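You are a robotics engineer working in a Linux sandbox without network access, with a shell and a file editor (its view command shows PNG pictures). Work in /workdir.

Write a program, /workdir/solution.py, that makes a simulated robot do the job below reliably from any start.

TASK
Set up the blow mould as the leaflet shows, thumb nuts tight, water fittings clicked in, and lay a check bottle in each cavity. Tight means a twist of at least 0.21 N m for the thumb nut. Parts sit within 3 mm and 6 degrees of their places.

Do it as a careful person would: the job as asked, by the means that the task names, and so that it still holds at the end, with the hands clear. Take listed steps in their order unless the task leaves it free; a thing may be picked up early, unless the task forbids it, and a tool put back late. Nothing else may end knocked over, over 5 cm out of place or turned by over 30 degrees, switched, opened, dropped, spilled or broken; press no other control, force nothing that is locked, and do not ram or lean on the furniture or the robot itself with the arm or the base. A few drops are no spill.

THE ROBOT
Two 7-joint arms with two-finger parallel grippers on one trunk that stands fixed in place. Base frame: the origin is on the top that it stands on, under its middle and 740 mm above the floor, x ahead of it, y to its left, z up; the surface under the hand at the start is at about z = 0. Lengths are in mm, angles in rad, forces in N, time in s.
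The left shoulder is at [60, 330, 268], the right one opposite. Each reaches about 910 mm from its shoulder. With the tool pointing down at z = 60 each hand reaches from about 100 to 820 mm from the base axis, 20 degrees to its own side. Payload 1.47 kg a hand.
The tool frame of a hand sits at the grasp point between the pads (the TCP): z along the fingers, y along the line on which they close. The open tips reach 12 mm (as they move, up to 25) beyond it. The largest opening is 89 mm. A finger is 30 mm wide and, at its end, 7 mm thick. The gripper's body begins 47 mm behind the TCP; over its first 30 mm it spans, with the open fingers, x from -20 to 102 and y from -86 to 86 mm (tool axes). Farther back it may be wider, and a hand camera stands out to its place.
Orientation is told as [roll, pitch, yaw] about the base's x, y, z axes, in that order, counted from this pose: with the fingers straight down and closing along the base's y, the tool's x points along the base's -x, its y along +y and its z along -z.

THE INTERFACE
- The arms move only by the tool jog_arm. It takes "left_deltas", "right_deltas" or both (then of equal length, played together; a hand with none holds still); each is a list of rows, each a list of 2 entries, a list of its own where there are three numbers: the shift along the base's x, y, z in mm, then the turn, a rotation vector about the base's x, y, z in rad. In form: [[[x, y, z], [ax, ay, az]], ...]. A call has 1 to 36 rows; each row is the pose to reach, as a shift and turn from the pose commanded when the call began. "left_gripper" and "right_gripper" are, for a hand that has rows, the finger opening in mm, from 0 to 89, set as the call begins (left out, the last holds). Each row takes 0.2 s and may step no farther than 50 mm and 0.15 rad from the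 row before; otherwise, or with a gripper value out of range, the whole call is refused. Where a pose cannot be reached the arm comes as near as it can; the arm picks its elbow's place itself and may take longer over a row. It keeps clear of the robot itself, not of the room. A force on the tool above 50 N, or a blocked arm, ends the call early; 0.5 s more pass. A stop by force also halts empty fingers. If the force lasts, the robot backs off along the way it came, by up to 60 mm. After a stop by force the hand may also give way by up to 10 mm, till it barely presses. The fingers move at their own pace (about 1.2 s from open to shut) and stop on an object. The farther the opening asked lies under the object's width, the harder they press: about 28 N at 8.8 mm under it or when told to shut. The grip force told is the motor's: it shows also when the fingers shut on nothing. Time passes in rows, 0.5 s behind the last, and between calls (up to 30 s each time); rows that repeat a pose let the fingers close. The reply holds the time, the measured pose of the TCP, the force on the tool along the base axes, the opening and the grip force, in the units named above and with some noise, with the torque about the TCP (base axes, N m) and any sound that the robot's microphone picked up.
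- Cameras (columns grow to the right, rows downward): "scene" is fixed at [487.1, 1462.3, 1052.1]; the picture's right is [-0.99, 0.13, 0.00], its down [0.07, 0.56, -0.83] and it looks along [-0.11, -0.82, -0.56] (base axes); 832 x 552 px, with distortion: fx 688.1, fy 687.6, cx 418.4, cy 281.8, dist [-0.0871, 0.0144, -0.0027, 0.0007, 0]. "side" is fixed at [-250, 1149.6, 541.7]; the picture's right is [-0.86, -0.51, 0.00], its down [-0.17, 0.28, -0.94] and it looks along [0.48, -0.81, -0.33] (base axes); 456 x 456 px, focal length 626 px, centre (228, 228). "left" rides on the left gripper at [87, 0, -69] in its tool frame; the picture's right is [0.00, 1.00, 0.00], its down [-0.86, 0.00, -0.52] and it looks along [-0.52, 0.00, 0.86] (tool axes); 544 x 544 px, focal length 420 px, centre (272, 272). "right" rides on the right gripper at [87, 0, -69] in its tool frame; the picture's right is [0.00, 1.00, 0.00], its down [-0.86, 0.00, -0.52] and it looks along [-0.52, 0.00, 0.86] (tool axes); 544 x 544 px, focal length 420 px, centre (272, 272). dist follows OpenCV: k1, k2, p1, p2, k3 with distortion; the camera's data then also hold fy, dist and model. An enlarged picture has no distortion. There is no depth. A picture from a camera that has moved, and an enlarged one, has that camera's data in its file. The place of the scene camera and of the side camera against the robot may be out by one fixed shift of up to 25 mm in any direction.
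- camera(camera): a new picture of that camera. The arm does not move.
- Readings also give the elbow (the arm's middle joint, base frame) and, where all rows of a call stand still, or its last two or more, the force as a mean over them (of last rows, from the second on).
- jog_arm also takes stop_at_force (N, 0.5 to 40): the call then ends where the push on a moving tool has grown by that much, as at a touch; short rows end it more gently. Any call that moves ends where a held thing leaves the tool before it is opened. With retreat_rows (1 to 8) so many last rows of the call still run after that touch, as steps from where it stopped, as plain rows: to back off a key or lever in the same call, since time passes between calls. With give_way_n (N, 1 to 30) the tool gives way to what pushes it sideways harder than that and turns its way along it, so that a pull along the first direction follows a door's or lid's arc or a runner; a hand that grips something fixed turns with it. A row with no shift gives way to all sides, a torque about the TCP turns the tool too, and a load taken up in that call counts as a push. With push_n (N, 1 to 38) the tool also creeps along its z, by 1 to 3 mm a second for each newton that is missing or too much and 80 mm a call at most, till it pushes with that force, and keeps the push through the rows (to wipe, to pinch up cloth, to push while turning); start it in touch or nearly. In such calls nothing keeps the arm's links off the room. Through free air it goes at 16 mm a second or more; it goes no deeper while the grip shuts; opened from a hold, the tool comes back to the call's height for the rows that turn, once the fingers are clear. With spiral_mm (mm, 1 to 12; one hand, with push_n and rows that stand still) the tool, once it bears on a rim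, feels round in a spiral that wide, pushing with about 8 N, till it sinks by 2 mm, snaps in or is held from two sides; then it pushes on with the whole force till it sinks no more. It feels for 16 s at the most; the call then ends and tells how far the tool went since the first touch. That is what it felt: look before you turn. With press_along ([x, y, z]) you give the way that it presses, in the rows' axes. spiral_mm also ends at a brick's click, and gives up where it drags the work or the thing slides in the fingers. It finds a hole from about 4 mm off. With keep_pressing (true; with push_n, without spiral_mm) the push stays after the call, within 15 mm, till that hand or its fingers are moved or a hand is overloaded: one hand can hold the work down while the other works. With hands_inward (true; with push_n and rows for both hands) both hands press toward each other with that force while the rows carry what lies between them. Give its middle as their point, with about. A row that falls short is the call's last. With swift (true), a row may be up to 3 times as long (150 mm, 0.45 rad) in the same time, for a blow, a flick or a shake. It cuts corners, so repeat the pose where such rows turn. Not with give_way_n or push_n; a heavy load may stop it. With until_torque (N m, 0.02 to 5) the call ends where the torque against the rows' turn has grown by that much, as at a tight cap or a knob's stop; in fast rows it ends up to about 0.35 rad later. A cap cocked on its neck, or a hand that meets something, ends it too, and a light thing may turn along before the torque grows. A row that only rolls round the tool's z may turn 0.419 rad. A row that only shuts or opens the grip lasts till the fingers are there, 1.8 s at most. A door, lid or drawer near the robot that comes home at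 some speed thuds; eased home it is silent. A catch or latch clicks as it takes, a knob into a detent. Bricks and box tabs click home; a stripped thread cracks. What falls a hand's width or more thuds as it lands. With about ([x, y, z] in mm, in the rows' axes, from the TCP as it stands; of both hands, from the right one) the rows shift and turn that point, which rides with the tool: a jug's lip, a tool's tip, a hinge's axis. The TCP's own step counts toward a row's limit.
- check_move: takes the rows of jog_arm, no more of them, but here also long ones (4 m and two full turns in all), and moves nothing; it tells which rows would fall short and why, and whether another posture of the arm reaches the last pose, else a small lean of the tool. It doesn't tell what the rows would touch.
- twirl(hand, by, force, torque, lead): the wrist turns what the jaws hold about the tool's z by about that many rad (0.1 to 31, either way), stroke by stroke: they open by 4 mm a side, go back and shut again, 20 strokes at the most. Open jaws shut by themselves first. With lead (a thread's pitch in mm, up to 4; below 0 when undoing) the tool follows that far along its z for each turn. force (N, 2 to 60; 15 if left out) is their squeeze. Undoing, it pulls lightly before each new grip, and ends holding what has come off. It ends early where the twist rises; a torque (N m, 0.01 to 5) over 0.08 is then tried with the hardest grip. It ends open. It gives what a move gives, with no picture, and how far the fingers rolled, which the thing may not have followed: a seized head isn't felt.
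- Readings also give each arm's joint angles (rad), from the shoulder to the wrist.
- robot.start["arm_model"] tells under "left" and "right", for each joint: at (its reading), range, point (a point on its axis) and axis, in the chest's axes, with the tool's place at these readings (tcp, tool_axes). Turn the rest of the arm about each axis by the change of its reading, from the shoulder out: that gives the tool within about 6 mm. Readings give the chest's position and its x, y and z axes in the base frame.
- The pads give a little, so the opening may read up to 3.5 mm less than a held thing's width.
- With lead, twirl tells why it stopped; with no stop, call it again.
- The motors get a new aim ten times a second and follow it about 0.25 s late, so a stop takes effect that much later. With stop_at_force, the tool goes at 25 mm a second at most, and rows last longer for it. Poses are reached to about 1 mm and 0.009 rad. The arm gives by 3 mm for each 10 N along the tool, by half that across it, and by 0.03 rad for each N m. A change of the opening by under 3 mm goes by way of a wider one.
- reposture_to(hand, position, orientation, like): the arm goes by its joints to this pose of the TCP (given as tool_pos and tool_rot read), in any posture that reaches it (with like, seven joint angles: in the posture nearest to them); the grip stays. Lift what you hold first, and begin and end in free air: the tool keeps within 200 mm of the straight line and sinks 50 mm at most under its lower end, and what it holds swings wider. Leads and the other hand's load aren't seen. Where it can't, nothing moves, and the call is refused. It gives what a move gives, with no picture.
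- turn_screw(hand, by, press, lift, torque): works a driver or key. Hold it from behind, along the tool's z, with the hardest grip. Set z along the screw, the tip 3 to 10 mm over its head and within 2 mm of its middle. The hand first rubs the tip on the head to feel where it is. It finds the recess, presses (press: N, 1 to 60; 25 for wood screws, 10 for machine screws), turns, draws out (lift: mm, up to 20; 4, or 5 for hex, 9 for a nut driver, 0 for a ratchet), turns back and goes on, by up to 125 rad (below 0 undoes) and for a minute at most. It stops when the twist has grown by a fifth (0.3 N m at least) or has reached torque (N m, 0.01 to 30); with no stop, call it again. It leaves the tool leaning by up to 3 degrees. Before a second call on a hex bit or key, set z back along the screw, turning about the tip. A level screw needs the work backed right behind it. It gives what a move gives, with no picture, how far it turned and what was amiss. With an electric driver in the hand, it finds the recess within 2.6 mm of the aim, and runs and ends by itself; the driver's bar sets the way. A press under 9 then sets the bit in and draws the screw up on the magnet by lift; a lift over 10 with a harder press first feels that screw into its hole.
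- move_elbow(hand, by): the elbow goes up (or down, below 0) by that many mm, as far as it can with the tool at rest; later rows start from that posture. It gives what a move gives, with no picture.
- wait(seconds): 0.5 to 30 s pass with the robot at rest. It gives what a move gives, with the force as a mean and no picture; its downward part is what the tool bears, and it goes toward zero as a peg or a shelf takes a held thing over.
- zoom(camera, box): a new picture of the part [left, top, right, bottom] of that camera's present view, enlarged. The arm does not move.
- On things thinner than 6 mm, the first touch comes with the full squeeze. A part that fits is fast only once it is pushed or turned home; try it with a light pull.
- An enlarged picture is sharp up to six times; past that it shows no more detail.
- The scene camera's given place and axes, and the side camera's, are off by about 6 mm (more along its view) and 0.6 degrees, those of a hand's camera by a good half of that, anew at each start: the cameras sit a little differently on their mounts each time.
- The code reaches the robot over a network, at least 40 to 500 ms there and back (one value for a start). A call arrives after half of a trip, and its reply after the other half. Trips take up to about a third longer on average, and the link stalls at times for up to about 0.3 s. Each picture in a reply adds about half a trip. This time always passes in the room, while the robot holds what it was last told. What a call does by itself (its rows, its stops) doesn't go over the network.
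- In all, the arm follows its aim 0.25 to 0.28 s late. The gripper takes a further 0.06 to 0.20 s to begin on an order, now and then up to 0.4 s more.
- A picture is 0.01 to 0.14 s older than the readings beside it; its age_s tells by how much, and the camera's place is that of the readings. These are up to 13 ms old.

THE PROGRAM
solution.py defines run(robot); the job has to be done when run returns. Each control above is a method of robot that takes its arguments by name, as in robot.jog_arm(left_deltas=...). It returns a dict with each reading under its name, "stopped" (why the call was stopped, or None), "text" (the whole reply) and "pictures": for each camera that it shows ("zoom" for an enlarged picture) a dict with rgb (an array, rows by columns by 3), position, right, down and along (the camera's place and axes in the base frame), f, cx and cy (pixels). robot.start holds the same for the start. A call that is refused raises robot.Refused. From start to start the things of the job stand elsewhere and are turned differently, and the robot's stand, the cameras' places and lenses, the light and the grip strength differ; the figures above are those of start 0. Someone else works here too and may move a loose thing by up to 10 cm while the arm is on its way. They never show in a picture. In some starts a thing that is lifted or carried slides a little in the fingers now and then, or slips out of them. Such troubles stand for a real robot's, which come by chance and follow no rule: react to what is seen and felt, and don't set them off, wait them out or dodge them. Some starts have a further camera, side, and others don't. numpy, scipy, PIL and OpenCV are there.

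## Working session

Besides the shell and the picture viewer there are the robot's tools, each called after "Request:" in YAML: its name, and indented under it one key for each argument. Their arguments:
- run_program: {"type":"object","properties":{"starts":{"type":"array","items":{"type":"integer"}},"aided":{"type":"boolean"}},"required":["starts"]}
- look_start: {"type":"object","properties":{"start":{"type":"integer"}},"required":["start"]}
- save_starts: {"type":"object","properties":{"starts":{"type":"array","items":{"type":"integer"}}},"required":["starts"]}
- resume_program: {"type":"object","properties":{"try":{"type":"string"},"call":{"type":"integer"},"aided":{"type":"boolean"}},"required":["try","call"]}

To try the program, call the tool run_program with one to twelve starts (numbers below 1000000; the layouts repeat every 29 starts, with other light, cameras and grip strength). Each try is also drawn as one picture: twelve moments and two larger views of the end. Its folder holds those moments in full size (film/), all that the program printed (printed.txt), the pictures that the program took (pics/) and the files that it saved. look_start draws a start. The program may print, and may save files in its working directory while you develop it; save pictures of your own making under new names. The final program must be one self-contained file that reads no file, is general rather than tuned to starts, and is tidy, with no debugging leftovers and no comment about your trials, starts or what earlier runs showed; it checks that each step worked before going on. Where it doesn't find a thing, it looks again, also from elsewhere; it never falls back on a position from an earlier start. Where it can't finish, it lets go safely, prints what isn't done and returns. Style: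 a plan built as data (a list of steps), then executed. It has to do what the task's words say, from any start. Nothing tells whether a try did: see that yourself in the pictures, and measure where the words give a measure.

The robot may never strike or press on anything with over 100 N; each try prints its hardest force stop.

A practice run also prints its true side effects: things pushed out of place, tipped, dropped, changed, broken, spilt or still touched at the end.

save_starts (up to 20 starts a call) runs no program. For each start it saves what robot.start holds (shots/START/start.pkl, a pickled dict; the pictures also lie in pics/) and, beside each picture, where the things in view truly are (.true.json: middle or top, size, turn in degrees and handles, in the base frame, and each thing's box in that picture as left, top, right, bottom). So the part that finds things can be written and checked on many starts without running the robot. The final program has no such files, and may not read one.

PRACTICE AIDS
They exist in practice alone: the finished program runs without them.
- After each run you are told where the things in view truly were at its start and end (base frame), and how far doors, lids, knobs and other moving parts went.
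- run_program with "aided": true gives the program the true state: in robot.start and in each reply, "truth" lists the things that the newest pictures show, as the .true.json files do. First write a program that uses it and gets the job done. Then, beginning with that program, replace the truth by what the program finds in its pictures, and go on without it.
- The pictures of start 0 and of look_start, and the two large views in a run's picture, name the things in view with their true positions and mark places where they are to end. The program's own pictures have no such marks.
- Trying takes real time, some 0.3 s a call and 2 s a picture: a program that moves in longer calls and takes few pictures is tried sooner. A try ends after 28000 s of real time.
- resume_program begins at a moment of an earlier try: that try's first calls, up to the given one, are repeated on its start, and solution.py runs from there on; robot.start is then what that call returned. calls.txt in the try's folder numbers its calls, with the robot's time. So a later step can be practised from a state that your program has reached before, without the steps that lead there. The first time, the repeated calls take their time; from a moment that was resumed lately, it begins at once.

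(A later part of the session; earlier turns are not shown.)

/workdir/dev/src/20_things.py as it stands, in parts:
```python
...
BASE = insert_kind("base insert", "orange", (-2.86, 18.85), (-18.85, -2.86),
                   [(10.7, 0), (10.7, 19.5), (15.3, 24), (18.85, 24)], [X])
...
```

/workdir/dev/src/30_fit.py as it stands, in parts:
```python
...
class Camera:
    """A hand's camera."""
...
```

Request:
run_program:
  starts: [16,18,19,21,22,27,1,15]
  aided: true

```text
start 16: the program ran to its end; ended at 1605 s after 715 calls; force stops 0; side effects: none; picture: runs/034_start16/film.png
truly, at the start (base frame, mm): base insert middle [491.0, 388.0, 19.0], turned 6.0 degrees; base insert middle [128.0, 466.0, 19.0], turned 154.0 degrees; body insert middle [370.0, 389.0, 19.0], turned 38.0 degrees; body insert middle [310.0, 533.0, 19.0], turned -87.0 degrees; neck insert middle [448.0, 522.0, 19.0], turned 13.0 degrees; neck insert middle [165.0, 352.0, 19.0], turned 150.0 degrees; clamp bar middle [456.0, 198.0, 16.0], turned -92.0 degrees; guide pin middle [150.0, 238.0, 28.0], turned 122.0 degrees; guide bush middle [86.0, -175.0, 18.0], turned -166.0 degrees; check bottle middle [383.0, -121.0, 42.0], turned -90.0 degrees; clamp bar middle [520.0, 195.0, 16.0], turned -92.0 degrees; guide pin middle [37.0, -170.0, 28.0], turned 29.0 degrees; guide bush middle [259.0, -327.0, 18.0], turned -36.0 degrees; check bottle middle [383.0, -201.0, 42.0], turned -90.0 degrees; thumb nut middle [466.0, -168.0, 7.0], turned 46.0 degrees; blue water fitting middle [153.0, 40.0, 18.0], turned 159.0 degrees
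truly, at the end (base frame, mm): base insert middle [256.0, 218.0, 43.0], turned -90.0 degrees; base insert middle [256.0, 82.0, 43.0], turned -90.0 degrees; body insert middle [300.0, 218.0, 43.0], turned 89.0 degrees; body insert middle [300.0, 82.0, 43.0], turned 90.0 degrees; neck insert middle [350.0, 82.0, 43.0], turned -90.0 degrees; neck insert middle [350.0, 218.0, 43.0], turned -90.0 degrees; clamp bar middle [373.0, 150.0, 44.0], turned -90.0 degrees; guide pin middle [333.0, 278.0, 55.0], turned -132.0 degrees; guide bush middle [277.0, 278.0, 45.0], turned -164.0 degrees; check bottle middle [311.0, 218.0, 61.0], turned -91.0 degrees; clamp bar middle [237.0, 150.0, 44.0], turned -90.0 degrees; guide pin middle [277.0, 22.0, 55.0], turned -31.0 degrees; guide bush middle [333.0, 22.0, 45.0], turned 36.0 degrees; check bottle middle [310.0, 82.0, 62.0], turned -90.0 degrees; thumb nut middle [373.0, 150.0, 55.0], turned 86.0 degrees; blue water fitting middle [225.0, 278.0, 47.0], turned 97.0 degrees
#326 clamp bar on the far stud: the clamp bar is not found in its place.
#352 clamp bar on the near stud: the clamp bar is not found in its place.
#549 guide bush on the blue side: the guide bush is not found in its place.
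                                                                                                                                                                                                                                                                                                                                                                                                                                                                                                                                                                                                                                                                                                                                                                                                                                                                                                                                                                                                                                                                                                                                                                                                                                                
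fitted 18 calls 705 views 160 real 1969 cpu 223 mem 342

start 18: the program ran to its end; ended at 1677 s after 703 calls; force stops 0; side effects: none; picture: runs/034_start18/film.png
truly, at the start (base frame, mm): base insert middle [287.0, 480.0, 19.0], turned -24.0 degrees; base insert middle [402.0, 469.0, 19.0], turned 80.0 degrees; body insert middle [73.0, 467.0, 19.0], turned 74.0 degrees; body insert middle [167.0, 645.0, 19.0], turned 16.0 degrees; neck insert middle [394.0, 695.0, 19.0], turned 174.0 degrees; neck insert middle [415.0, 595.0, 19.0], turned 13.0 degrees; clamp bar middle [450.0, 313.0, 16.0], turned -90.0 degrees; guide pin middle [386.0, 72.0, 9.0], turned -166.0 degrees; guide bush middle [532.0, -49.0, 18.0], turned 58.0 degrees; check bottle middle [372.0, -22.0, 42.0], turned -89.0 degrees; clamp bar middle [514.0, 313.0, 16.0], turned -90.0 degrees; guide pin middle [413.0, -234.0, 28.0], turned -29.0 degrees; guide bush middle [367.0, -246.0, 18.0], turned -57.0 degrees; check bottle middle [374.0, -102.0, 42.0], turned -89.0 degrees; thumb nut middle [218.0, -224.0, 7.0], turned 50.0 degrees; blue water fitting middle [478.0, 135.0, 18.0], turned -149.0 degrees
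truly, at the end (base frame, mm): base insert middle [256.0, 318.0, 43.0], turned -90.0 degrees; base insert middle [256.0, 182.0, 43.0], turned -90.0 degrees; body insert middle [300.0, 318.0, 43.0], turned -90.0 degrees; body insert middle [300.0, 182.0, 43.0], turned -90.0 degrees; neck insert middle [350.0, 182.0, 43.0], turned -90.0 degrees; neck insert middle [350.0, 318.0, 43.0], turned -90.0 degrees; clamp bar middle [374.0, 249.0, 44.0], turned -90.0 degrees; guide pin middle [333.0, 378.0, 55.0], turned 123.0 degrees; guide bush middle [277.0, 378.0, 45.0], turned 59.0 degrees; check bottle middle [310.0, 318.0, 62.0], turned -90.0 degrees; clamp bar middle [237.0, 250.0, 44.0], turned 90.0 degrees; guide pin middle [277.0, 122.0, 55.0], turned 16.0 degrees; guide bush middle [333.0, 122.0, 45.0], turned 78.0 degrees; check bottle middle [310.0, 182.0, 62.0], turned -90.0 degrees; thumb nut middle [237.0, 250.0, 55.0], turned -18.0 degrees; blue water fitting middle [225.0, 378.0, 47.0], turned 152.0 degrees
#266 body insert on the red side: the body insert was not gripped squarely.
                                                                                                                                                                                                                                                                                                                                                                                                                                                                                                                                                                                                                                                                                                                                                                                                                                                                                                                                                                                                                                                                                                                                                                                                                                                
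fitted 18 calls 703 views 164 real 1937 cpu 197 mem 342

start 19: the program ran to its end; ended at 1426 s after 654 calls; force stops 0; side effects: none; picture: runs/034_start19/film.png
truly, at the start (base frame, mm): base insert middle [296.0, 86.0, 19.0], turned -128.0 degrees; base insert middle [306.0, 300.0, 19.0], turned 139.0 degrees; body insert middle [368.0, 178.0, 19.0], turned 151.0 degrees; body insert middle [124.0, 112.0, 19.0], turned -152.0 degrees; neck insert middle [119.0, 17.0, 19.0], turned -67.0 degrees; neck insert middle [492.0, 238.0, 19.0], turned -49.0 degrees; clamp bar middle [453.0, -90.0, 16.0], turned -90.0 degrees; guide pin middle [66.0, -238.0, 28.0], turned -126.0 degrees; guide bush middle [475.0, -261.0, 18.0], turned 35.0 degrees; check bottle middle [383.0, -421.0, 42.0], turned -90.0 degrees; clamp bar middle [517.0, -90.0, 16.0], turned -90.0 degrees; guide pin middle [66.0, -455.0, 28.0], turned 158.0 degrees; guide bush middle [164.0, -213.0, 18.0], turned -40.0 degrees; check bottle middle [383.0, -501.0, 42.0], turned -90.0 degrees; thumb nut middle [458.0, -345.0, 7.0], turned 138.0 degrees; blue water fitting middle [248.0, -612.0, 18.0], turned -114.0 degrees
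truly, at the end (base frame, mm): base insert middle [256.0, -82.0, 43.0], turned -90.0 degrees; base insert middle [256.0, -218.0, 43.0], turned -90.0 degrees; body insert middle [301.0, -218.0, 43.0], turned -90.0 degrees; body insert middle [301.0, -82.0, 43.0], turned -90.0 degrees; neck insert middle [350.0, -82.0, 43.0], turned -90.0 degrees; neck insert middle [350.0, -218.0, 43.0], turned -90.0 degrees; clamp bar middle [373.0, -151.0, 44.0], turned -90.0 degrees; guide pin middle [333.0, -22.0, 55.0], turned 144.0 degrees; guide bush middle [333.0, -278.0, 45.0], turned 34.0 degrees; check bottle middle [309.0, -82.0, 62.0], turned -90.0 degrees; clamp bar middle [236.0, -150.0, 44.0], turned 90.0 degrees; guide pin middle [277.0, -278.0, 55.0], turned -96.0 degrees; guide bush middle [277.0, -22.0, 45.0], turned -84.0 degrees; check bottle middle [310.0, -218.0, 62.0], turned -90.0 degrees; thumb nut middle [373.0, -150.0, 55.0], turned 102.0 degrees; blue water fitting middle [225.0, -22.0, 47.0], turned 126.0 degrees
#251 body insert on the red side: the body insert was not gripped squarely.
                                                                                                                                                                                                                                                                                                                                                                                                                                                                                                                                                                                                                                                                                                                                                                                                                                                                                                                                                                                                                                                                                                                                                                                                                                                
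fitted 18 calls 654 views 151 real 1631 cpu 144 mem 331

start 21: the program ran to its end; ended at 1717 s after 703 calls; force stops 0; side effects: none; picture: runs/034_start21/film.png
truly, at the start (base frame, mm): base insert middle [520.0, 424.0, 19.0], turned 150.0 degrees; base insert middle [301.0, 291.0, 19.0], turned -160.0 degrees; body insert middle [91.0, 86.0, 19.0], turned -98.0 degrees; body insert middle [219.0, 289.0, 19.0], turned 92.0 degrees; neck insert middle [407.0, 315.0, 19.0], turned 119.0 degrees; neck insert middle [265.0, 464.0, 19.0], turned -118.0 degrees; clamp bar middle [453.0, 110.0, 16.0], turned -90.0 degrees; guide pin middle [61.0, -188.0, 28.0], turned 79.0 degrees; guide bush middle [427.0, -409.0, 18.0], turned 13.0 degrees; check bottle middle [383.0, -221.0, 42.0], turned -90.0 degrees; clamp bar middle [517.0, 110.0, 16.0], turned -90.0 degrees; guide pin middle [232.0, -432.0, 28.0], turned -111.0 degrees; guide bush middle [414.0, -108.0, 18.0], turned -107.0 degrees; check bottle middle [383.0, -301.0, 42.0], turned -90.0 degrees; thumb nut middle [457.0, -154.0, 7.0], turned 101.0 degrees; blue water fitting middle [414.0, -46.0, 18.0], turned -73.0 degrees
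truly, at the end (base frame, mm): base insert middle [256.0, -18.0, 43.0], turned -90.0 degrees; base insert middle [256.0, 118.0, 43.0], turned -90.0 degrees; body insert middle [300.0, -18.0, 43.0], turned -90.0 degrees; body insert middle [300.0, 118.0, 43.0], turned 90.0 degrees; neck insert middle [350.0, 118.0, 43.0], turned -90.0 degrees; neck insert middle [350.0, -18.0, 43.0], turned -90.0 degrees; clamp bar middle [373.0, 49.0, 44.0], turned -90.0 degrees; guide pin middle [333.0, 178.0, 55.0], turned -79.0 degrees; guide bush middle [333.0, -78.0, 45.0], turned 58.0 degrees; check bottle middle [310.0, 118.0, 61.0], turned -90.0 degrees; clamp bar middle [236.0, 49.0, 44.0], turned -89.0 degrees; guide pin middle [277.0, -78.0, 55.0], turned 24.0 degrees; guide bush middle [277.0, 178.0, 45.0], turned -122.0 degrees; check bottle middle [309.0, -18.0, 62.0], turned -90.0 degrees; thumb nut middle [373.0, 50.0, 55.0], turned 63.0 degrees; blue water fitting middle [225.0, 178.0, 47.0], turned -28.0 degrees
                                                                                                                                                                                                                                                                                                                                                                                                                                                                                                                                                                                                                                                                                                                                                                                                                                                                                                                                                                                                                                                                                                                                                                                                                                                
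fitted 18 calls 703 views 163 real 1967 cpu 172 mem 345

start 22: the program ran to its end; ended at 1705 s after 723 calls; force stops 0; side effects: none; picture: runs/034_start22/film.png
truly, at the start (base frame, mm): base insert middle [424.0, 348.0, 19.0], turned 87.0 degrees; base insert middle [270.0, 337.0, 19.0], turned 99.0 degrees; body insert middle [200.0, 423.0, 19.0], turned -132.0 degrees; body insert middle [509.0, 467.0, 19.0], turned -72.0 degrees; neck insert middle [300.0, 420.0, 19.0], turned 174.0 degrees; neck insert middle [529.0, 353.0, 19.0], turned -95.0 degrees; clamp bar middle [453.0, 110.0, 16.0], turned -90.0 degrees; guide pin middle [118.0, -225.0, 28.0], turned 171.0 degrees; guide bush middle [353.0, -414.0, 18.0], turned -170.0 degrees; check bottle middle [383.0, -221.0, 42.0], turned -90.0 degrees; clamp bar middle [517.0, 110.0, 16.0], turned -90.0 degrees; guide pin middle [522.0, -95.0, 28.0], turned -127.0 degrees; guide bush middle [176.0, -430.0, 18.0], turned -13.0 degrees; check bottle middle [383.0, -301.0, 42.0], turned -90.0 degrees; thumb nut middle [218.0, -397.0, 7.0], turned 75.0 degrees; blue water fitting middle [418.0, -97.0, 18.0], turned -57.0 degrees
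truly, at the end (base frame, mm): base insert middle [256.0, -18.0, 43.0], turned -90.0 degrees; base insert middle [256.0, 118.0, 43.0], turned -90.0 degrees; body insert middle [300.0, 118.0, 43.0], turned 90.0 degrees; body insert middle [301.0, -18.0, 43.0], turned 90.0 degrees; neck insert middle [350.0, -18.0, 43.0], turned -90.0 degrees; neck insert middle [350.0, 118.0, 43.0], turned -90.0 degrees; clamp bar middle [374.0, 50.0, 44.0], turned -90.0 degrees; guide pin middle [277.0, -78.0, 55.0], turned -55.0 degrees; guide bush middle [277.0, 178.0, 45.0], turned -20.0 degrees; check bottle middle [310.0, 118.0, 62.0], turned -90.0 degrees; clamp bar middle [238.0, 51.0, 44.0], turned -90.0 degrees; guide pin middle [333.0, 178.0, 55.0], turned -112.0 degrees; guide bush middle [333.0, -78.0, 45.0], turned -46.0 degrees; check bottle middle [309.0, -19.0, 62.0], turned -90.0 degrees; thumb nut middle [237.0, 50.0, 55.0], turned -109.0 degrees; blue water fitting middle [225.0, 178.0, 47.0], turned 78.0 degrees
#522 guide bush on the red side: the guide bush is not where it was.
                                                                                                                                                                                                                                                                                                                                                                                                                                                                                                                                                                                                                                                                                                                                                                                                                                                                                                                                                                                                                                                                                                                                                                                                                                                
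fitted 18 calls 722 views 166 real 1967 cpu 178 mem 344

start 27: the program ran to its end; ended at 1613 s after 657 calls; force stops 0; side effects: none; picture: runs/034_start27/film.png
truly, at the start (base frame, mm): base insert middle [165.0, 416.0, 19.0], turned -8.0 degrees; base insert middle [524.0, 419.0, 19.0], turned -175.0 degrees; body insert middle [95.0, 178.0, 19.0], turned 158.0 degrees; body insert middle [449.0, 544.0, 19.0], turned 28.0 degrees; neck insert middle [290.0, 375.0, 19.0], turned 32.0 degrees; neck insert middle [205.0, 525.0, 19.0], turned -27.0 degrees; clamp bar middle [454.0, 221.0, 16.0], turned -93.0 degrees; guide pin middle [272.0, -316.0, 28.0], turned 120.0 degrees; guide bush middle [195.0, 77.0, 18.0], turned 23.0 degrees; check bottle middle [383.0, -121.0, 42.0], turned -90.0 degrees; clamp bar middle [518.0, 218.0, 16.0], turned -93.0 degrees; guide pin middle [48.0, -213.0, 28.0], turned 56.0 degrees; guide bush middle [89.0, 23.0, 18.0], turned -139.0 degrees; check bottle middle [383.0, -201.0, 42.0], turned -90.0 degrees; thumb nut middle [281.0, -30.0, 9.0], turned 162.0 degrees; blue water fitting middle [524.0, -145.0, 18.0], turned 33.0 degrees
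truly, at the end (base frame, mm): base insert middle [256.0, 218.0, 43.0], turned -90.0 degrees; base insert middle [256.0, 82.0, 43.0], turned -90.0 degrees; body insert middle [301.0, 218.0, 43.0], turned 90.0 degrees; body insert middle [301.0, 82.0, 43.0], turned -90.0 degrees; neck insert middle [350.0, 218.0, 43.0], turned -90.0 degrees; neck insert middle [350.0, 82.0, 43.0], turned -90.0 degrees; clamp bar middle [373.0, 151.0, 44.0], turned -90.0 degrees; guide pin middle [277.0, 22.0, 55.0], turned 59.0 degrees; guide bush middle [277.0, 278.0, 45.0], turned -143.0 degrees; check bottle middle [309.0, 218.0, 62.0], turned -90.0 degrees; clamp bar middle [236.0, 149.0, 44.0], turned -90.0 degrees; guide pin middle [333.0, 278.0, 55.0], turned -34.0 degrees; guide bush middle [333.0, 22.0, 45.0], turned 73.0 degrees; check bottle middle [309.0, 83.0, 62.0], turned -90.0 degrees; thumb nut middle [237.0, 150.0, 55.0], turned -78.0 degrees; blue water fitting middle [225.0, 278.0, 47.0], turned 49.0 degrees
                                                                                                                                                                                                                                                                                                                                                                                                                                                                                                                                                                                                                                                                                                                                                                                                                                                                                                                                                                                                                                                                                                                                                                                                                                                
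fitted 18 calls 657 views 149 real 1896 cpu 184 mem 329

start 1: the program ran to its end; ended at 1575 s after 690 calls; force stops 0; side effects: none; picture: runs/034_start1/film.png
truly, at the start (base frame, mm): base insert middle [452.0, 396.0, 19.0], turned 45.0 degrees; base insert middle [380.0, 302.0, 19.0], turned 118.0 degrees; body insert middle [160.0, 204.0, 19.0], turned -33.0 degrees; body insert middle [183.0, 464.0, 19.0], turned -95.0 degrees; neck insert middle [364.0, 394.0, 19.0], turned -142.0 degrees; neck insert middle [235.0, 299.0, 19.0], turned -119.0 degrees; clamp bar middle [451.0, 127.0, 16.0], turned -86.0 degrees; guide pin middle [43.0, -203.0, 28.0], turned -101.0 degrees; guide bush middle [88.0, -185.0, 18.0], turned -99.0 degrees; check bottle middle [383.0, -221.0, 42.0], turned -90.0 degrees; clamp bar middle [515.0, 131.0, 16.0], turned -86.0 degrees; guide pin middle [130.0, -36.0, 28.0], turned 72.0 degrees; guide bush middle [178.0, -453.0, 18.0], turned -144.0 degrees; check bottle middle [383.0, -301.0, 42.0], turned -90.0 degrees; thumb nut middle [483.0, -26.0, 7.0], turned -124.0 degrees; blue water fitting middle [469.0, -332.0, 18.0], turned 60.0 degrees
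truly, at the end (base frame, mm): base insert middle [256.0, -18.0, 43.0], turned -90.0 degrees; base insert middle [256.0, 118.0, 43.0], turned -90.0 degrees; body insert middle [301.0, 118.0, 43.0], turned -90.0 degrees; body insert middle [301.0, -18.0, 43.0], turned -90.0 degrees; neck insert middle [350.0, -18.0, 43.0], turned -90.0 degrees; neck insert middle [350.0, 118.0, 43.0], turned -90.0 degrees; clamp bar middle [373.0, 50.0, 44.0], turned -90.0 degrees; guide pin middle [277.0, -78.0, 55.0], turned 34.0 degrees; guide bush middle [277.0, 178.0, 45.0], turned -115.0 degrees; check bottle middle [310.0, 118.0, 62.0], turned -90.0 degrees; clamp bar middle [237.0, 49.0, 44.0], turned -90.0 degrees; guide pin middle [333.0, 178.0, 55.0], turned 72.0 degrees; guide bush middle [333.0, -78.0, 45.0], turned 7.0 degrees; check bottle middle [309.0, -18.0, 62.0], turned -90.0 degrees; thumb nut middle [373.0, 50.0, 55.0], turned -134.0 degrees; blue water fitting middle [225.0, 177.0, 47.0], turned -65.0 degrees
#190 neck insert on the blue side: the neck insert slipped out of the fingers.
#426 blue water fitting on the blue side: the blue water fitting slipped out of the fingers.
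                                                                                                                                                                                                                                                                                                                                                                                                                                                                                                                                                                                                                                                                                                                                                                                                                                                                                                                                                                                                                                                                                                                                                                                                                                                
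fitted 18 calls 690 views 161 real 1801 cpu 156 mem 344

start 15: the program ran to its end; ended at 1285 s after 515 calls; force stops 0; side effects: none; picture: runs/034_start15/film.png
truly, at the start (base frame, mm): base insert middle [325.0, 415.0, 19.0], turned 40.0 degrees; base insert middle [173.0, 84.0, 19.0], turned -171.0 degrees; body insert middle [392.0, 208.0, 19.0], turned -98.0 degrees; body insert middle [289.0, 301.0, 19.0], turned -133.0 degrees; neck insert middle [72.0, 130.0, 19.0], turned 123.0 degrees; neck insert middle [518.0, 287.0, 19.0], turned 178.0 degrees; clamp bar middle [453.0, 52.0, 16.0], turned -89.0 degrees; guide pin middle [595.0, -259.0, 28.0], turned -41.0 degrees; guide bush middle [90.0, -168.0, 18.0], turned 94.0 degrees; check bottle middle [379.0, -270.0, 42.0], turned -90.0 degrees; clamp bar middle [517.0, 53.0, 16.0], turned -89.0 degrees; guide pin middle [534.0, -232.0, 28.0], turned 113.0 degrees; guide bush middle [466.0, -114.0, 18.0], turned 143.0 degrees; check bottle middle [379.0, -350.0, 42.0], turned -90.0 degrees; thumb nut middle [369.0, -462.0, 7.0], turned -38.0 degrees; blue water fitting middle [2.0, -168.0, 18.0], turned 11.0 degrees
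truly, at the end (base frame, mm): base insert middle [256.0, 68.0, 43.0], turned -90.0 degrees; base insert middle [256.0, -68.0, 43.0], turned -90.0 degrees; body insert middle [300.0, 68.0, 43.0], turned -90.0 degrees; body insert middle [301.0, -68.0, 43.0], turned -90.0 degrees; neck insert middle [350.0, -68.0, 43.0], turned -90.0 degrees; neck insert middle [350.0, 68.0, 43.0], turned -90.0 degrees; clamp bar middle [373.0, -1.0, 44.0], turned -90.0 degrees; guide pin middle [595.0, -259.0, 28.0], turned -41.0 degrees; guide bush middle [90.0, -168.0, 18.0], turned 94.0 degrees; check bottle middle [379.0, -270.0, 42.0], turned -90.0 degrees; clamp bar middle [574.0, 94.0, 4.0], turned -90.0 degrees; guide pin middle [534.0, -232.0, 28.0], turned 113.0 degrees; guide bush middle [466.0, -114.0, 18.0], turned 143.0 degrees; check bottle middle [379.0, -350.0, 42.0], turned -90.0 degrees; thumb nut middle [369.0, -462.0, 7.0], turned -38.0 degrees; blue water fitting middle [2.0, -168.0, 18.0], turned 11.0 degrees
ar.
#414 clamp bar on the near stud: no hand gets hold of the clamp bar.
#424 clamp bar on the near stud: no hand gets hold of the clamp bar.
#434 clamp bar on the near stud: no hand gets hold of the clamp bar.
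#444 clamp bar on the near stud: no hand gets hold of the clamp bar.
#454 clamp bar on the near stud: no hand gets hold of the clamp bar.
#464 clamp bar on the near stud: no hand gets hold of the clamp bar.
#474 clamp bar on the near stud: no hand gets hold of the clamp bar.
#484 clamp bar on the near stud: no hand gets hold of the clamp bar.
#494 clamp bar on the near stud: no hand gets hold of the clamp bar.
#504 clamp bar on the near stud: no hand gets hold of the clamp bar.
#514 Stopped: gave up on the clamp bar on the near stud.
#514 Not done: clamp bar on the near stud.
#514 Not done: thumb nut on the far stud.
#514 Not done: thumb nut on the near stud.
#514 Not done: blue water fitting on the blue side.
#514 Not done: red water fitting on the red side.
#514 Not done: guide bush on the blue side.
#514 Not done: guide bush on the red side.
#514 Not done: guide pin on the blue side.
#514 Not done: guide pin on the red side.
#514 Not done: check bottle on the blue side.
#514 Not done: check bottle on the red side.
                                                                                                                                                                                                                                                                                                                                                                                                                                                                                                                                                                                                                                                                                                                                                                                                                                                                                                                                                                                                                                                                                                                                                                                                                                                
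fitted 7 calls 514 views 173 real 1581 cpu 372 mem 365
```

```bash
cd /workdir
cp -r dev/src dev/src_034; f=runs/034_start15/verbose.txt; a=$(grep -n "STEP clamp bar on the far" $f | cut -d: -f1); sed -n "$a,+62p" $f | cut -c1-220
```

```text
== STEP clamp bar on the far stud call 311 real 720
 move clamp bar [453.  52.  16.] right c1.4(1.3 0.0 0.1) tilt 0->0 open 14 tip [ 0.  0. -2.] end [373.  -0.  47.] 1s
   #312 jog_a r [0. 0. 0.] 1 {'right_gripper': 44.0} -> [310.4 -32.3 179.8] E [ 0.1 -0.2  0.1] F [-0.4  0.5  0.3] gap 43.8 right_mean force: [0.06, -0.07, 0.03]
   #313 repos r    -> [452.8  52.  102. ] E [ 0.1 -0.  -0.2] F [-0.3 -0.4  0.3] gap 43.8 
  sight v87 clamp bar shift [-0.11  0.29  0.  ] turn 0.004 merit 0.92
   #316 jog_a r [ -0.1   0.3 -47. ] 10 {'stop_at_force': 4.0} -> [452.7  52.   55. ] E [ 0.2 -0.3 -0.2] F [ 0.2 -0.3 -0.3] gap 43.8 
   #317 jog_a r [  0.   0. -16.] 7 {'stop_at_force': 4.0} -> [452.7  52.2  39.4] E [ 0.2 -0.1  0.2] F [-0.6 -0.1  0. ] gap 43.8 
   #318 jog_a r [0. 0. 0.] 1 {'right_gripper': 0.0} -> [452.6  52.1  39.4] E [ 0.1 -0.2  0.2] F [-0.3 -0.4  0.2] gap 29.8 right_mean force: [0.21, -0.13, -0.1]
   #319 jog_a r [ 0.   0.  63.6] 13 {'stop_at_force': 15} -> [452.8  52.4 103.2] E [0.3 0.1 0.5] F [ 0.5  0.1 -4.4] gap 29.8 
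   #320 repos r    -> [373.1  -0.3 102.1] E [-0.1 -0.1 -0.1] F [ 0.5 -1.  -4.1] gap 29.8 
  grasp v88 clamp bar slide [ 0.06 -0.38  0.06] turn [-0.  1.  0.] agree 0.84 true slide [ 0.25 -0.78  0.35] tilt 0
  mould v89 vs own [-0.21 -0.13  0.  ] vs mean [-0.37 -0.1   0.  ] yaw 2.8 agree 0.85
   #323 jog_a r [ 3.  -0.4 -7.1] 2 {'stop_at_force': 4.0} -> [376.1  -1.   94.6] E [-0.1 -0.4 -0.5] F [-0.6  0.2 -4.3] gap 29.8 
   #324 jog_a r [ 0.   0.  -7.3] 2 {'stop_at_force': 4.0} -> [376.4  -0.5  88.4] E [0.2 0.1 0.6] F [ 1.1 -0.3 -3.2] gap 29.8 
   #325 jog_a r [-3. -0.  0.] 1 {'stop_at_force': 4.0} -> [373.3   0.   87.5] E [ 0.1  0.6 -0.3] F [ 0.5  0.1 -3.1] gap 29.8 
   #326 jog_a r [-0.  -0.3  0.2] 1  -> [373.1  -1.6  87.4] E [-0.1 -0.7 -0.5] F [-0.5  0.2 -4.3] gap 29.8 
   #327 jog_a r [  0.    0.  -19.5] 14 {'stop_at_force': 4.0} -> [373.2  -1.   68.5] E [ 0.  -0.1  0.1] F [ 0.5 -0.4 -3.7] gap 29.8 
   #328 jog_a r [0. 0. 0.] 1 {'right_gripper': 40.0} -> [373.5  -0.7  68.5] E [0.3 0.2 0.1] F [-0.9 -0.2  0.1] gap 40.1 right_mean force: [-0.09, 0.24, -1.06]
   #329 jog_a r [ 0.   0.  30.4] 7 {'stop_at_force': 15} -> [373.6  -1.2  99.4] E [ 0.4 -0.3  0.6] F [ 0.3 -0.1  0. ] gap 40.1 
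   #331 repos r    -> [337.4  -9.9 180.1] E [ 0.5 -0.  -0.1] F [-0.6  0.4 -1.5] gap 40.1 
   #332 jog_a r [0. 0. 0.] 1 {'right_gripper': 89.0} -> [337.6  -9.9 179.9] E [ 0.7 -0.  -0.3] F [-0.4  0.   0.9] gap 88.9 right_mean force: [-0.1, 0.18, 0.18]
  measure v91 clamp bar off [-0.19 -0.97  0.32] turn 0.017 merit 0.85 true off [-0.05 -0.81 -0.1 ] tilt 0
== STEP clamp bar on the near stud call 333 real 763
 move clamp bar [517.  53.  16.] right c1.7(1.3 0.1 0.2) tilt 0->0 open 14 tip [ 0.  0. -2.] end [237.  -0.  47.] 1s
   #334 jog_a r [0. 0. 0.] 1 {'right_gripper': 44.0} -> [337.6  -9.9 179.9] E [ 0.7 -0.  -0.3] F [-0.5  0.5 -1.3] gap 43.7 right_mean force: [0.23, -0.01, -0.19]
   #335 repos r    -> [516.9  53.8 101.7] E [-0.   0.8 -0.5] F [-0.6 -0.6  0.1] gap 43.7 
  sight v92 clamp bar shift [-0.6  0.2  0. ] turn 0.005 merit 0.92
   #338 jog_a r [ -0.6   0.2 -47. ] 10 {'stop_at_force': 4.0} -> [516.5  53.2  55.6] E [ 0.2 -0.   0.4] F [ 0.3  0.1 -0.6] gap 43.7 
   #339 jog_a r [  0.   0. -16.] 7 {'stop_at_force': 4.0} -> [516.2  53.4  38.9] E [-0.1  0.2 -0.3] F [-1.  0.  0.] gap 43.7 
   #340 jog_a r [0. 0. 0.] 1 {'right_gripper': 0.0} -> [516.4  53.5  39.4] E [0.1 0.3 0.2] F [0.  0.8 0.4] gap 30.3 right_mean force: [0.21, -0.31, 0.03]
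   #341 jog_a r [ 0.   0.  63.3] 13 {'stop_at_force': 15} -> [515.9  53.3 103.3] E [-0.4  0.1  0.8] F [ 0.4 -0.5 -4.3] gap 30.3 
   #342 repos r    -> [236.5  -0.1 102.6] E [-0.5  0.2  0.4] F [ 0.2 -0.4  0.5] gap 0.0 stopped (right hand): the held thing left the tool; the commanded pose is now the measured one
clamp bar on the near stud: the clamp bar slipped out of the fingers.
   #343 repos r    -> [216.2  75.9 278.4] E [-0.1  0.1  0.6] F [0.4 0.9 0.4] gap 0.0 
   #344 jog_a r [0. 0. 0.] 1 {'right_gripper': 89.0} -> [216.5  75.8 277.4] E [ 0.2  0.  -0.4] F [-0.5 -0.8  0. ] gap 88.7 right_mean force: [-0.15, 0.24, -0.32]
   #346 repos r    -> [312.6 -21.  278.2] E [-0.2 -0.3  0.4] F [ 0.1 -0.6 -0.3] gap 88.7 
  identify#21 ['bar'] [237.  -0.  73.] -> None 3.5s
   #348 repos r    -> [180.9 -56.3 278.4] E [-0.  -0.3  0.6] F [-0.5  0.3 -0.2] gap 88.7 
  identify#22 ['bar'] [237.  -0.  73.] -> None 4.0s
   #350 repos r    -> [276.1 -70.  345.7] E [ 0.6  0.3 -0.1] F [ 0.   0.7 -1. ] gap 88.7 
   #352 repos r    -> [275.3  69.9 345.7] E [-0.2  0.2 -0.1] F [ 0.4  0.  -0.4] gap 88.7 
   #354 repos r    -> [ 501.6 -210.6  406.9] E [ 0.3 -1.2  0.2] F [0.6 0.6 0.8] gap 88.7 
   #355 repos r    -> [ 442.1 -594.   452.1] E [-1.  -1.7  0.4] F [0.1 0.  0.3] gap 88.7 
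   #356 repos r    -> [ 115.2 -831.8  408.4] E [-1.8 -0.4 -0.8] F [-0.4  0.2 -0.2] gap 88.7 
   #357 repos l    -> [282.1 669.9 432. ] E [-0.2 -0.1  0.1] F [-0.3  0.  -0.7] gap 88.7 
   #358 repos l    -> [349.4 499.5 395.5] E [ 0.5 -0.3 -0.3] F [-0.6  0.4 -0.2] gap 88.7 
   #360 repos l    -> [348.4 249.8 396. ] E [-0.5  0.   0.2] F [-1.2 -0.4 -0.3] gap 88.7 
   #362 repos l    -> [348.3  -1.1 395.8] E [-0.6 -0.9 -0. ] F [-0.5 -0.4 -0.2] gap 88.7 
   #364 repos l    -> [489.8 443.4 467.5] E [0.  0.2 0.2] F [0.9 0.4 0.3] gap 88.7 
   #365 repos l    -> [115.8 831.8 409.3] E [-1.2  0.2  0.1] F [ 0.  -0.6  0.4] gap 88.7 
   #366 repos r    -> [ 376.7 -558.2  428. ] E [0.2 0.3 0.2] F [-0.2 -0.2  0. ] gap 88.7 
   #367 repos r    -> [ 349.2 -250.   395.7] E [ 0.3  0.2 -0.1] F [-0.4  0.2  0.8] gap 88.7 
   #369 repos r    -> [ 349.2 -500.3  395.2] E [ 0.3 -0.1 -0.6] F [ 0.4 -0.3 -0.2] gap 88.7 
clamp bar on the near stud: no hand gets hold of the clamp bar.
   #371 repos r    -> [589.6  14.1 220.5] E [ 0.6 -1.  -0.1] F [-0.7 -0.4  0.3] gap 88.7 
   #373 repos r    -> [513.  146.8 220.7] E [ 0.1 -0.2  0.1] F [-1.  -0.2  0.2] gap 88.7 
  identify#23 ['bar'] [569.  91.  16.] -> clamp bar [573.   57.2  47.6] tilt 61 merit 0.46 6.8s
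   #375 repos r    -> [583.8  68.2 266.4] E [-0.4 -0.2  0.1] F [ 0.3 -0.5  0. ] gap 88.7 
  identify#24 ['bar'] [569.  91.  16.] -> None 2.6s
   #377 repos r    -> [549.7  42.8 291. ] E [ 0.   0.2 -0.1] F [-1.2  0.   0.6] gap 88.7 
   #378 repos r    -> [487.7   9.8 345.6] E [ 0.6  0.  -0.2] F [ 0.3 -0.6 -0.8] gap 88.7 
   #380 repos r    -> [ 539.4 -441.9  495.8] E [-0.5 -0.9 -0.4] F [ 0.4  0.3 -1. ] gap 88.7 
   #381 repos r    -> [ 116.  -831.6  408.2] E [-1.  -0.2 -1. ] F [0.9 0.7 0. ] gap 88.7 
```

View /workdir/runs/034_start15/film.png

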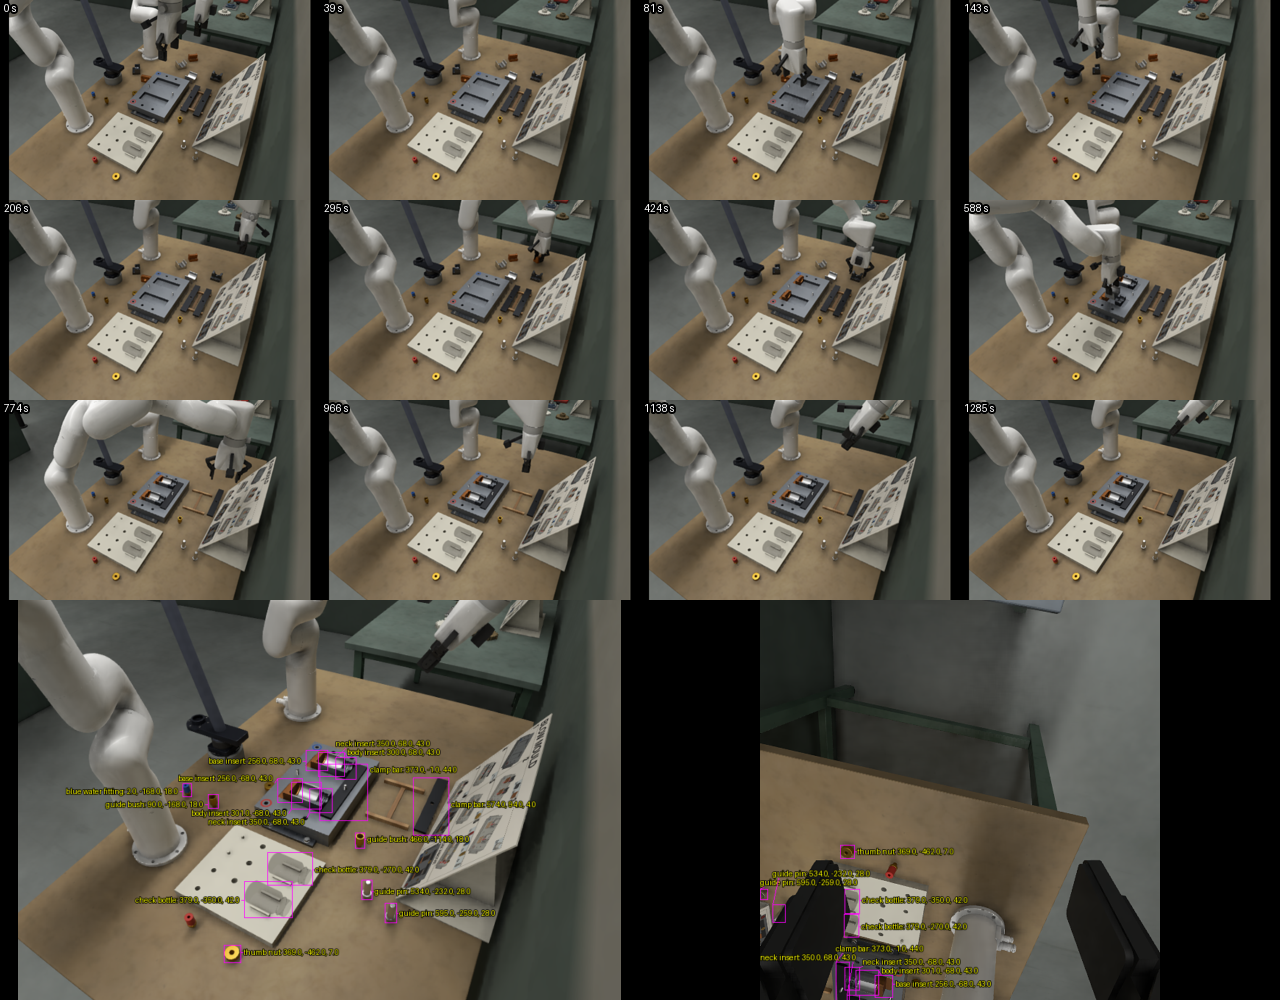

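```bash
cd /workdir; ls; ls dev dev/src; wc -l dev/src/*
```

```text
dev
pics
runs
shots
solution.py
start0
v
dev:
ba.py
base.py
build.py
ed.py
gt.py
kin.py
lib.py
m1.py
m2.py
m3.py
m4.py
measure.py
mont.py
ortho.py
plot.py
src
src_023
src_028
src_029
src_034
t_arm.py
t_as2.py
t_as3.py
t_as4.py
t_as5.py
t_aside.py
t_col.py
t_g2.py
t_grasp.py
t_id.py
t_plan.py
t_probe.py
t_probe2.py
t_ray.py
t_route.py
t_self.py
t_show.py
t_tmp.py
t_tmp2.py
t_tmp3.py
t_tmp4.py
t_unex.py
t_v.py
truth.py
x_log.py
x_probe.py
x_probe2.py
x_self.py
x_survey.py
x_t.py
x_work.py

dev/src:
10_geometry.py
20_things.py
30_fit.py
35_search.py
40_arm.py
50_rig.py
60_look.py
70_grasp.py
80_work.py
90_plan.py
95_run.py
   242 dev/src/10_geometry.py
   134 dev/src/20_things.py
   230 dev/src/30_fit.py
   250 dev/src/35_search.py
   139 dev/src/40_arm.py
   344 dev/src/50_rig.py
   288 dev/src/60_look.py
   167 dev/src/70_grasp.py
   306 dev/src/80_work.py
    40 dev/src/90_plan.py
    15 dev/src/95_run.py
  2155 total
```

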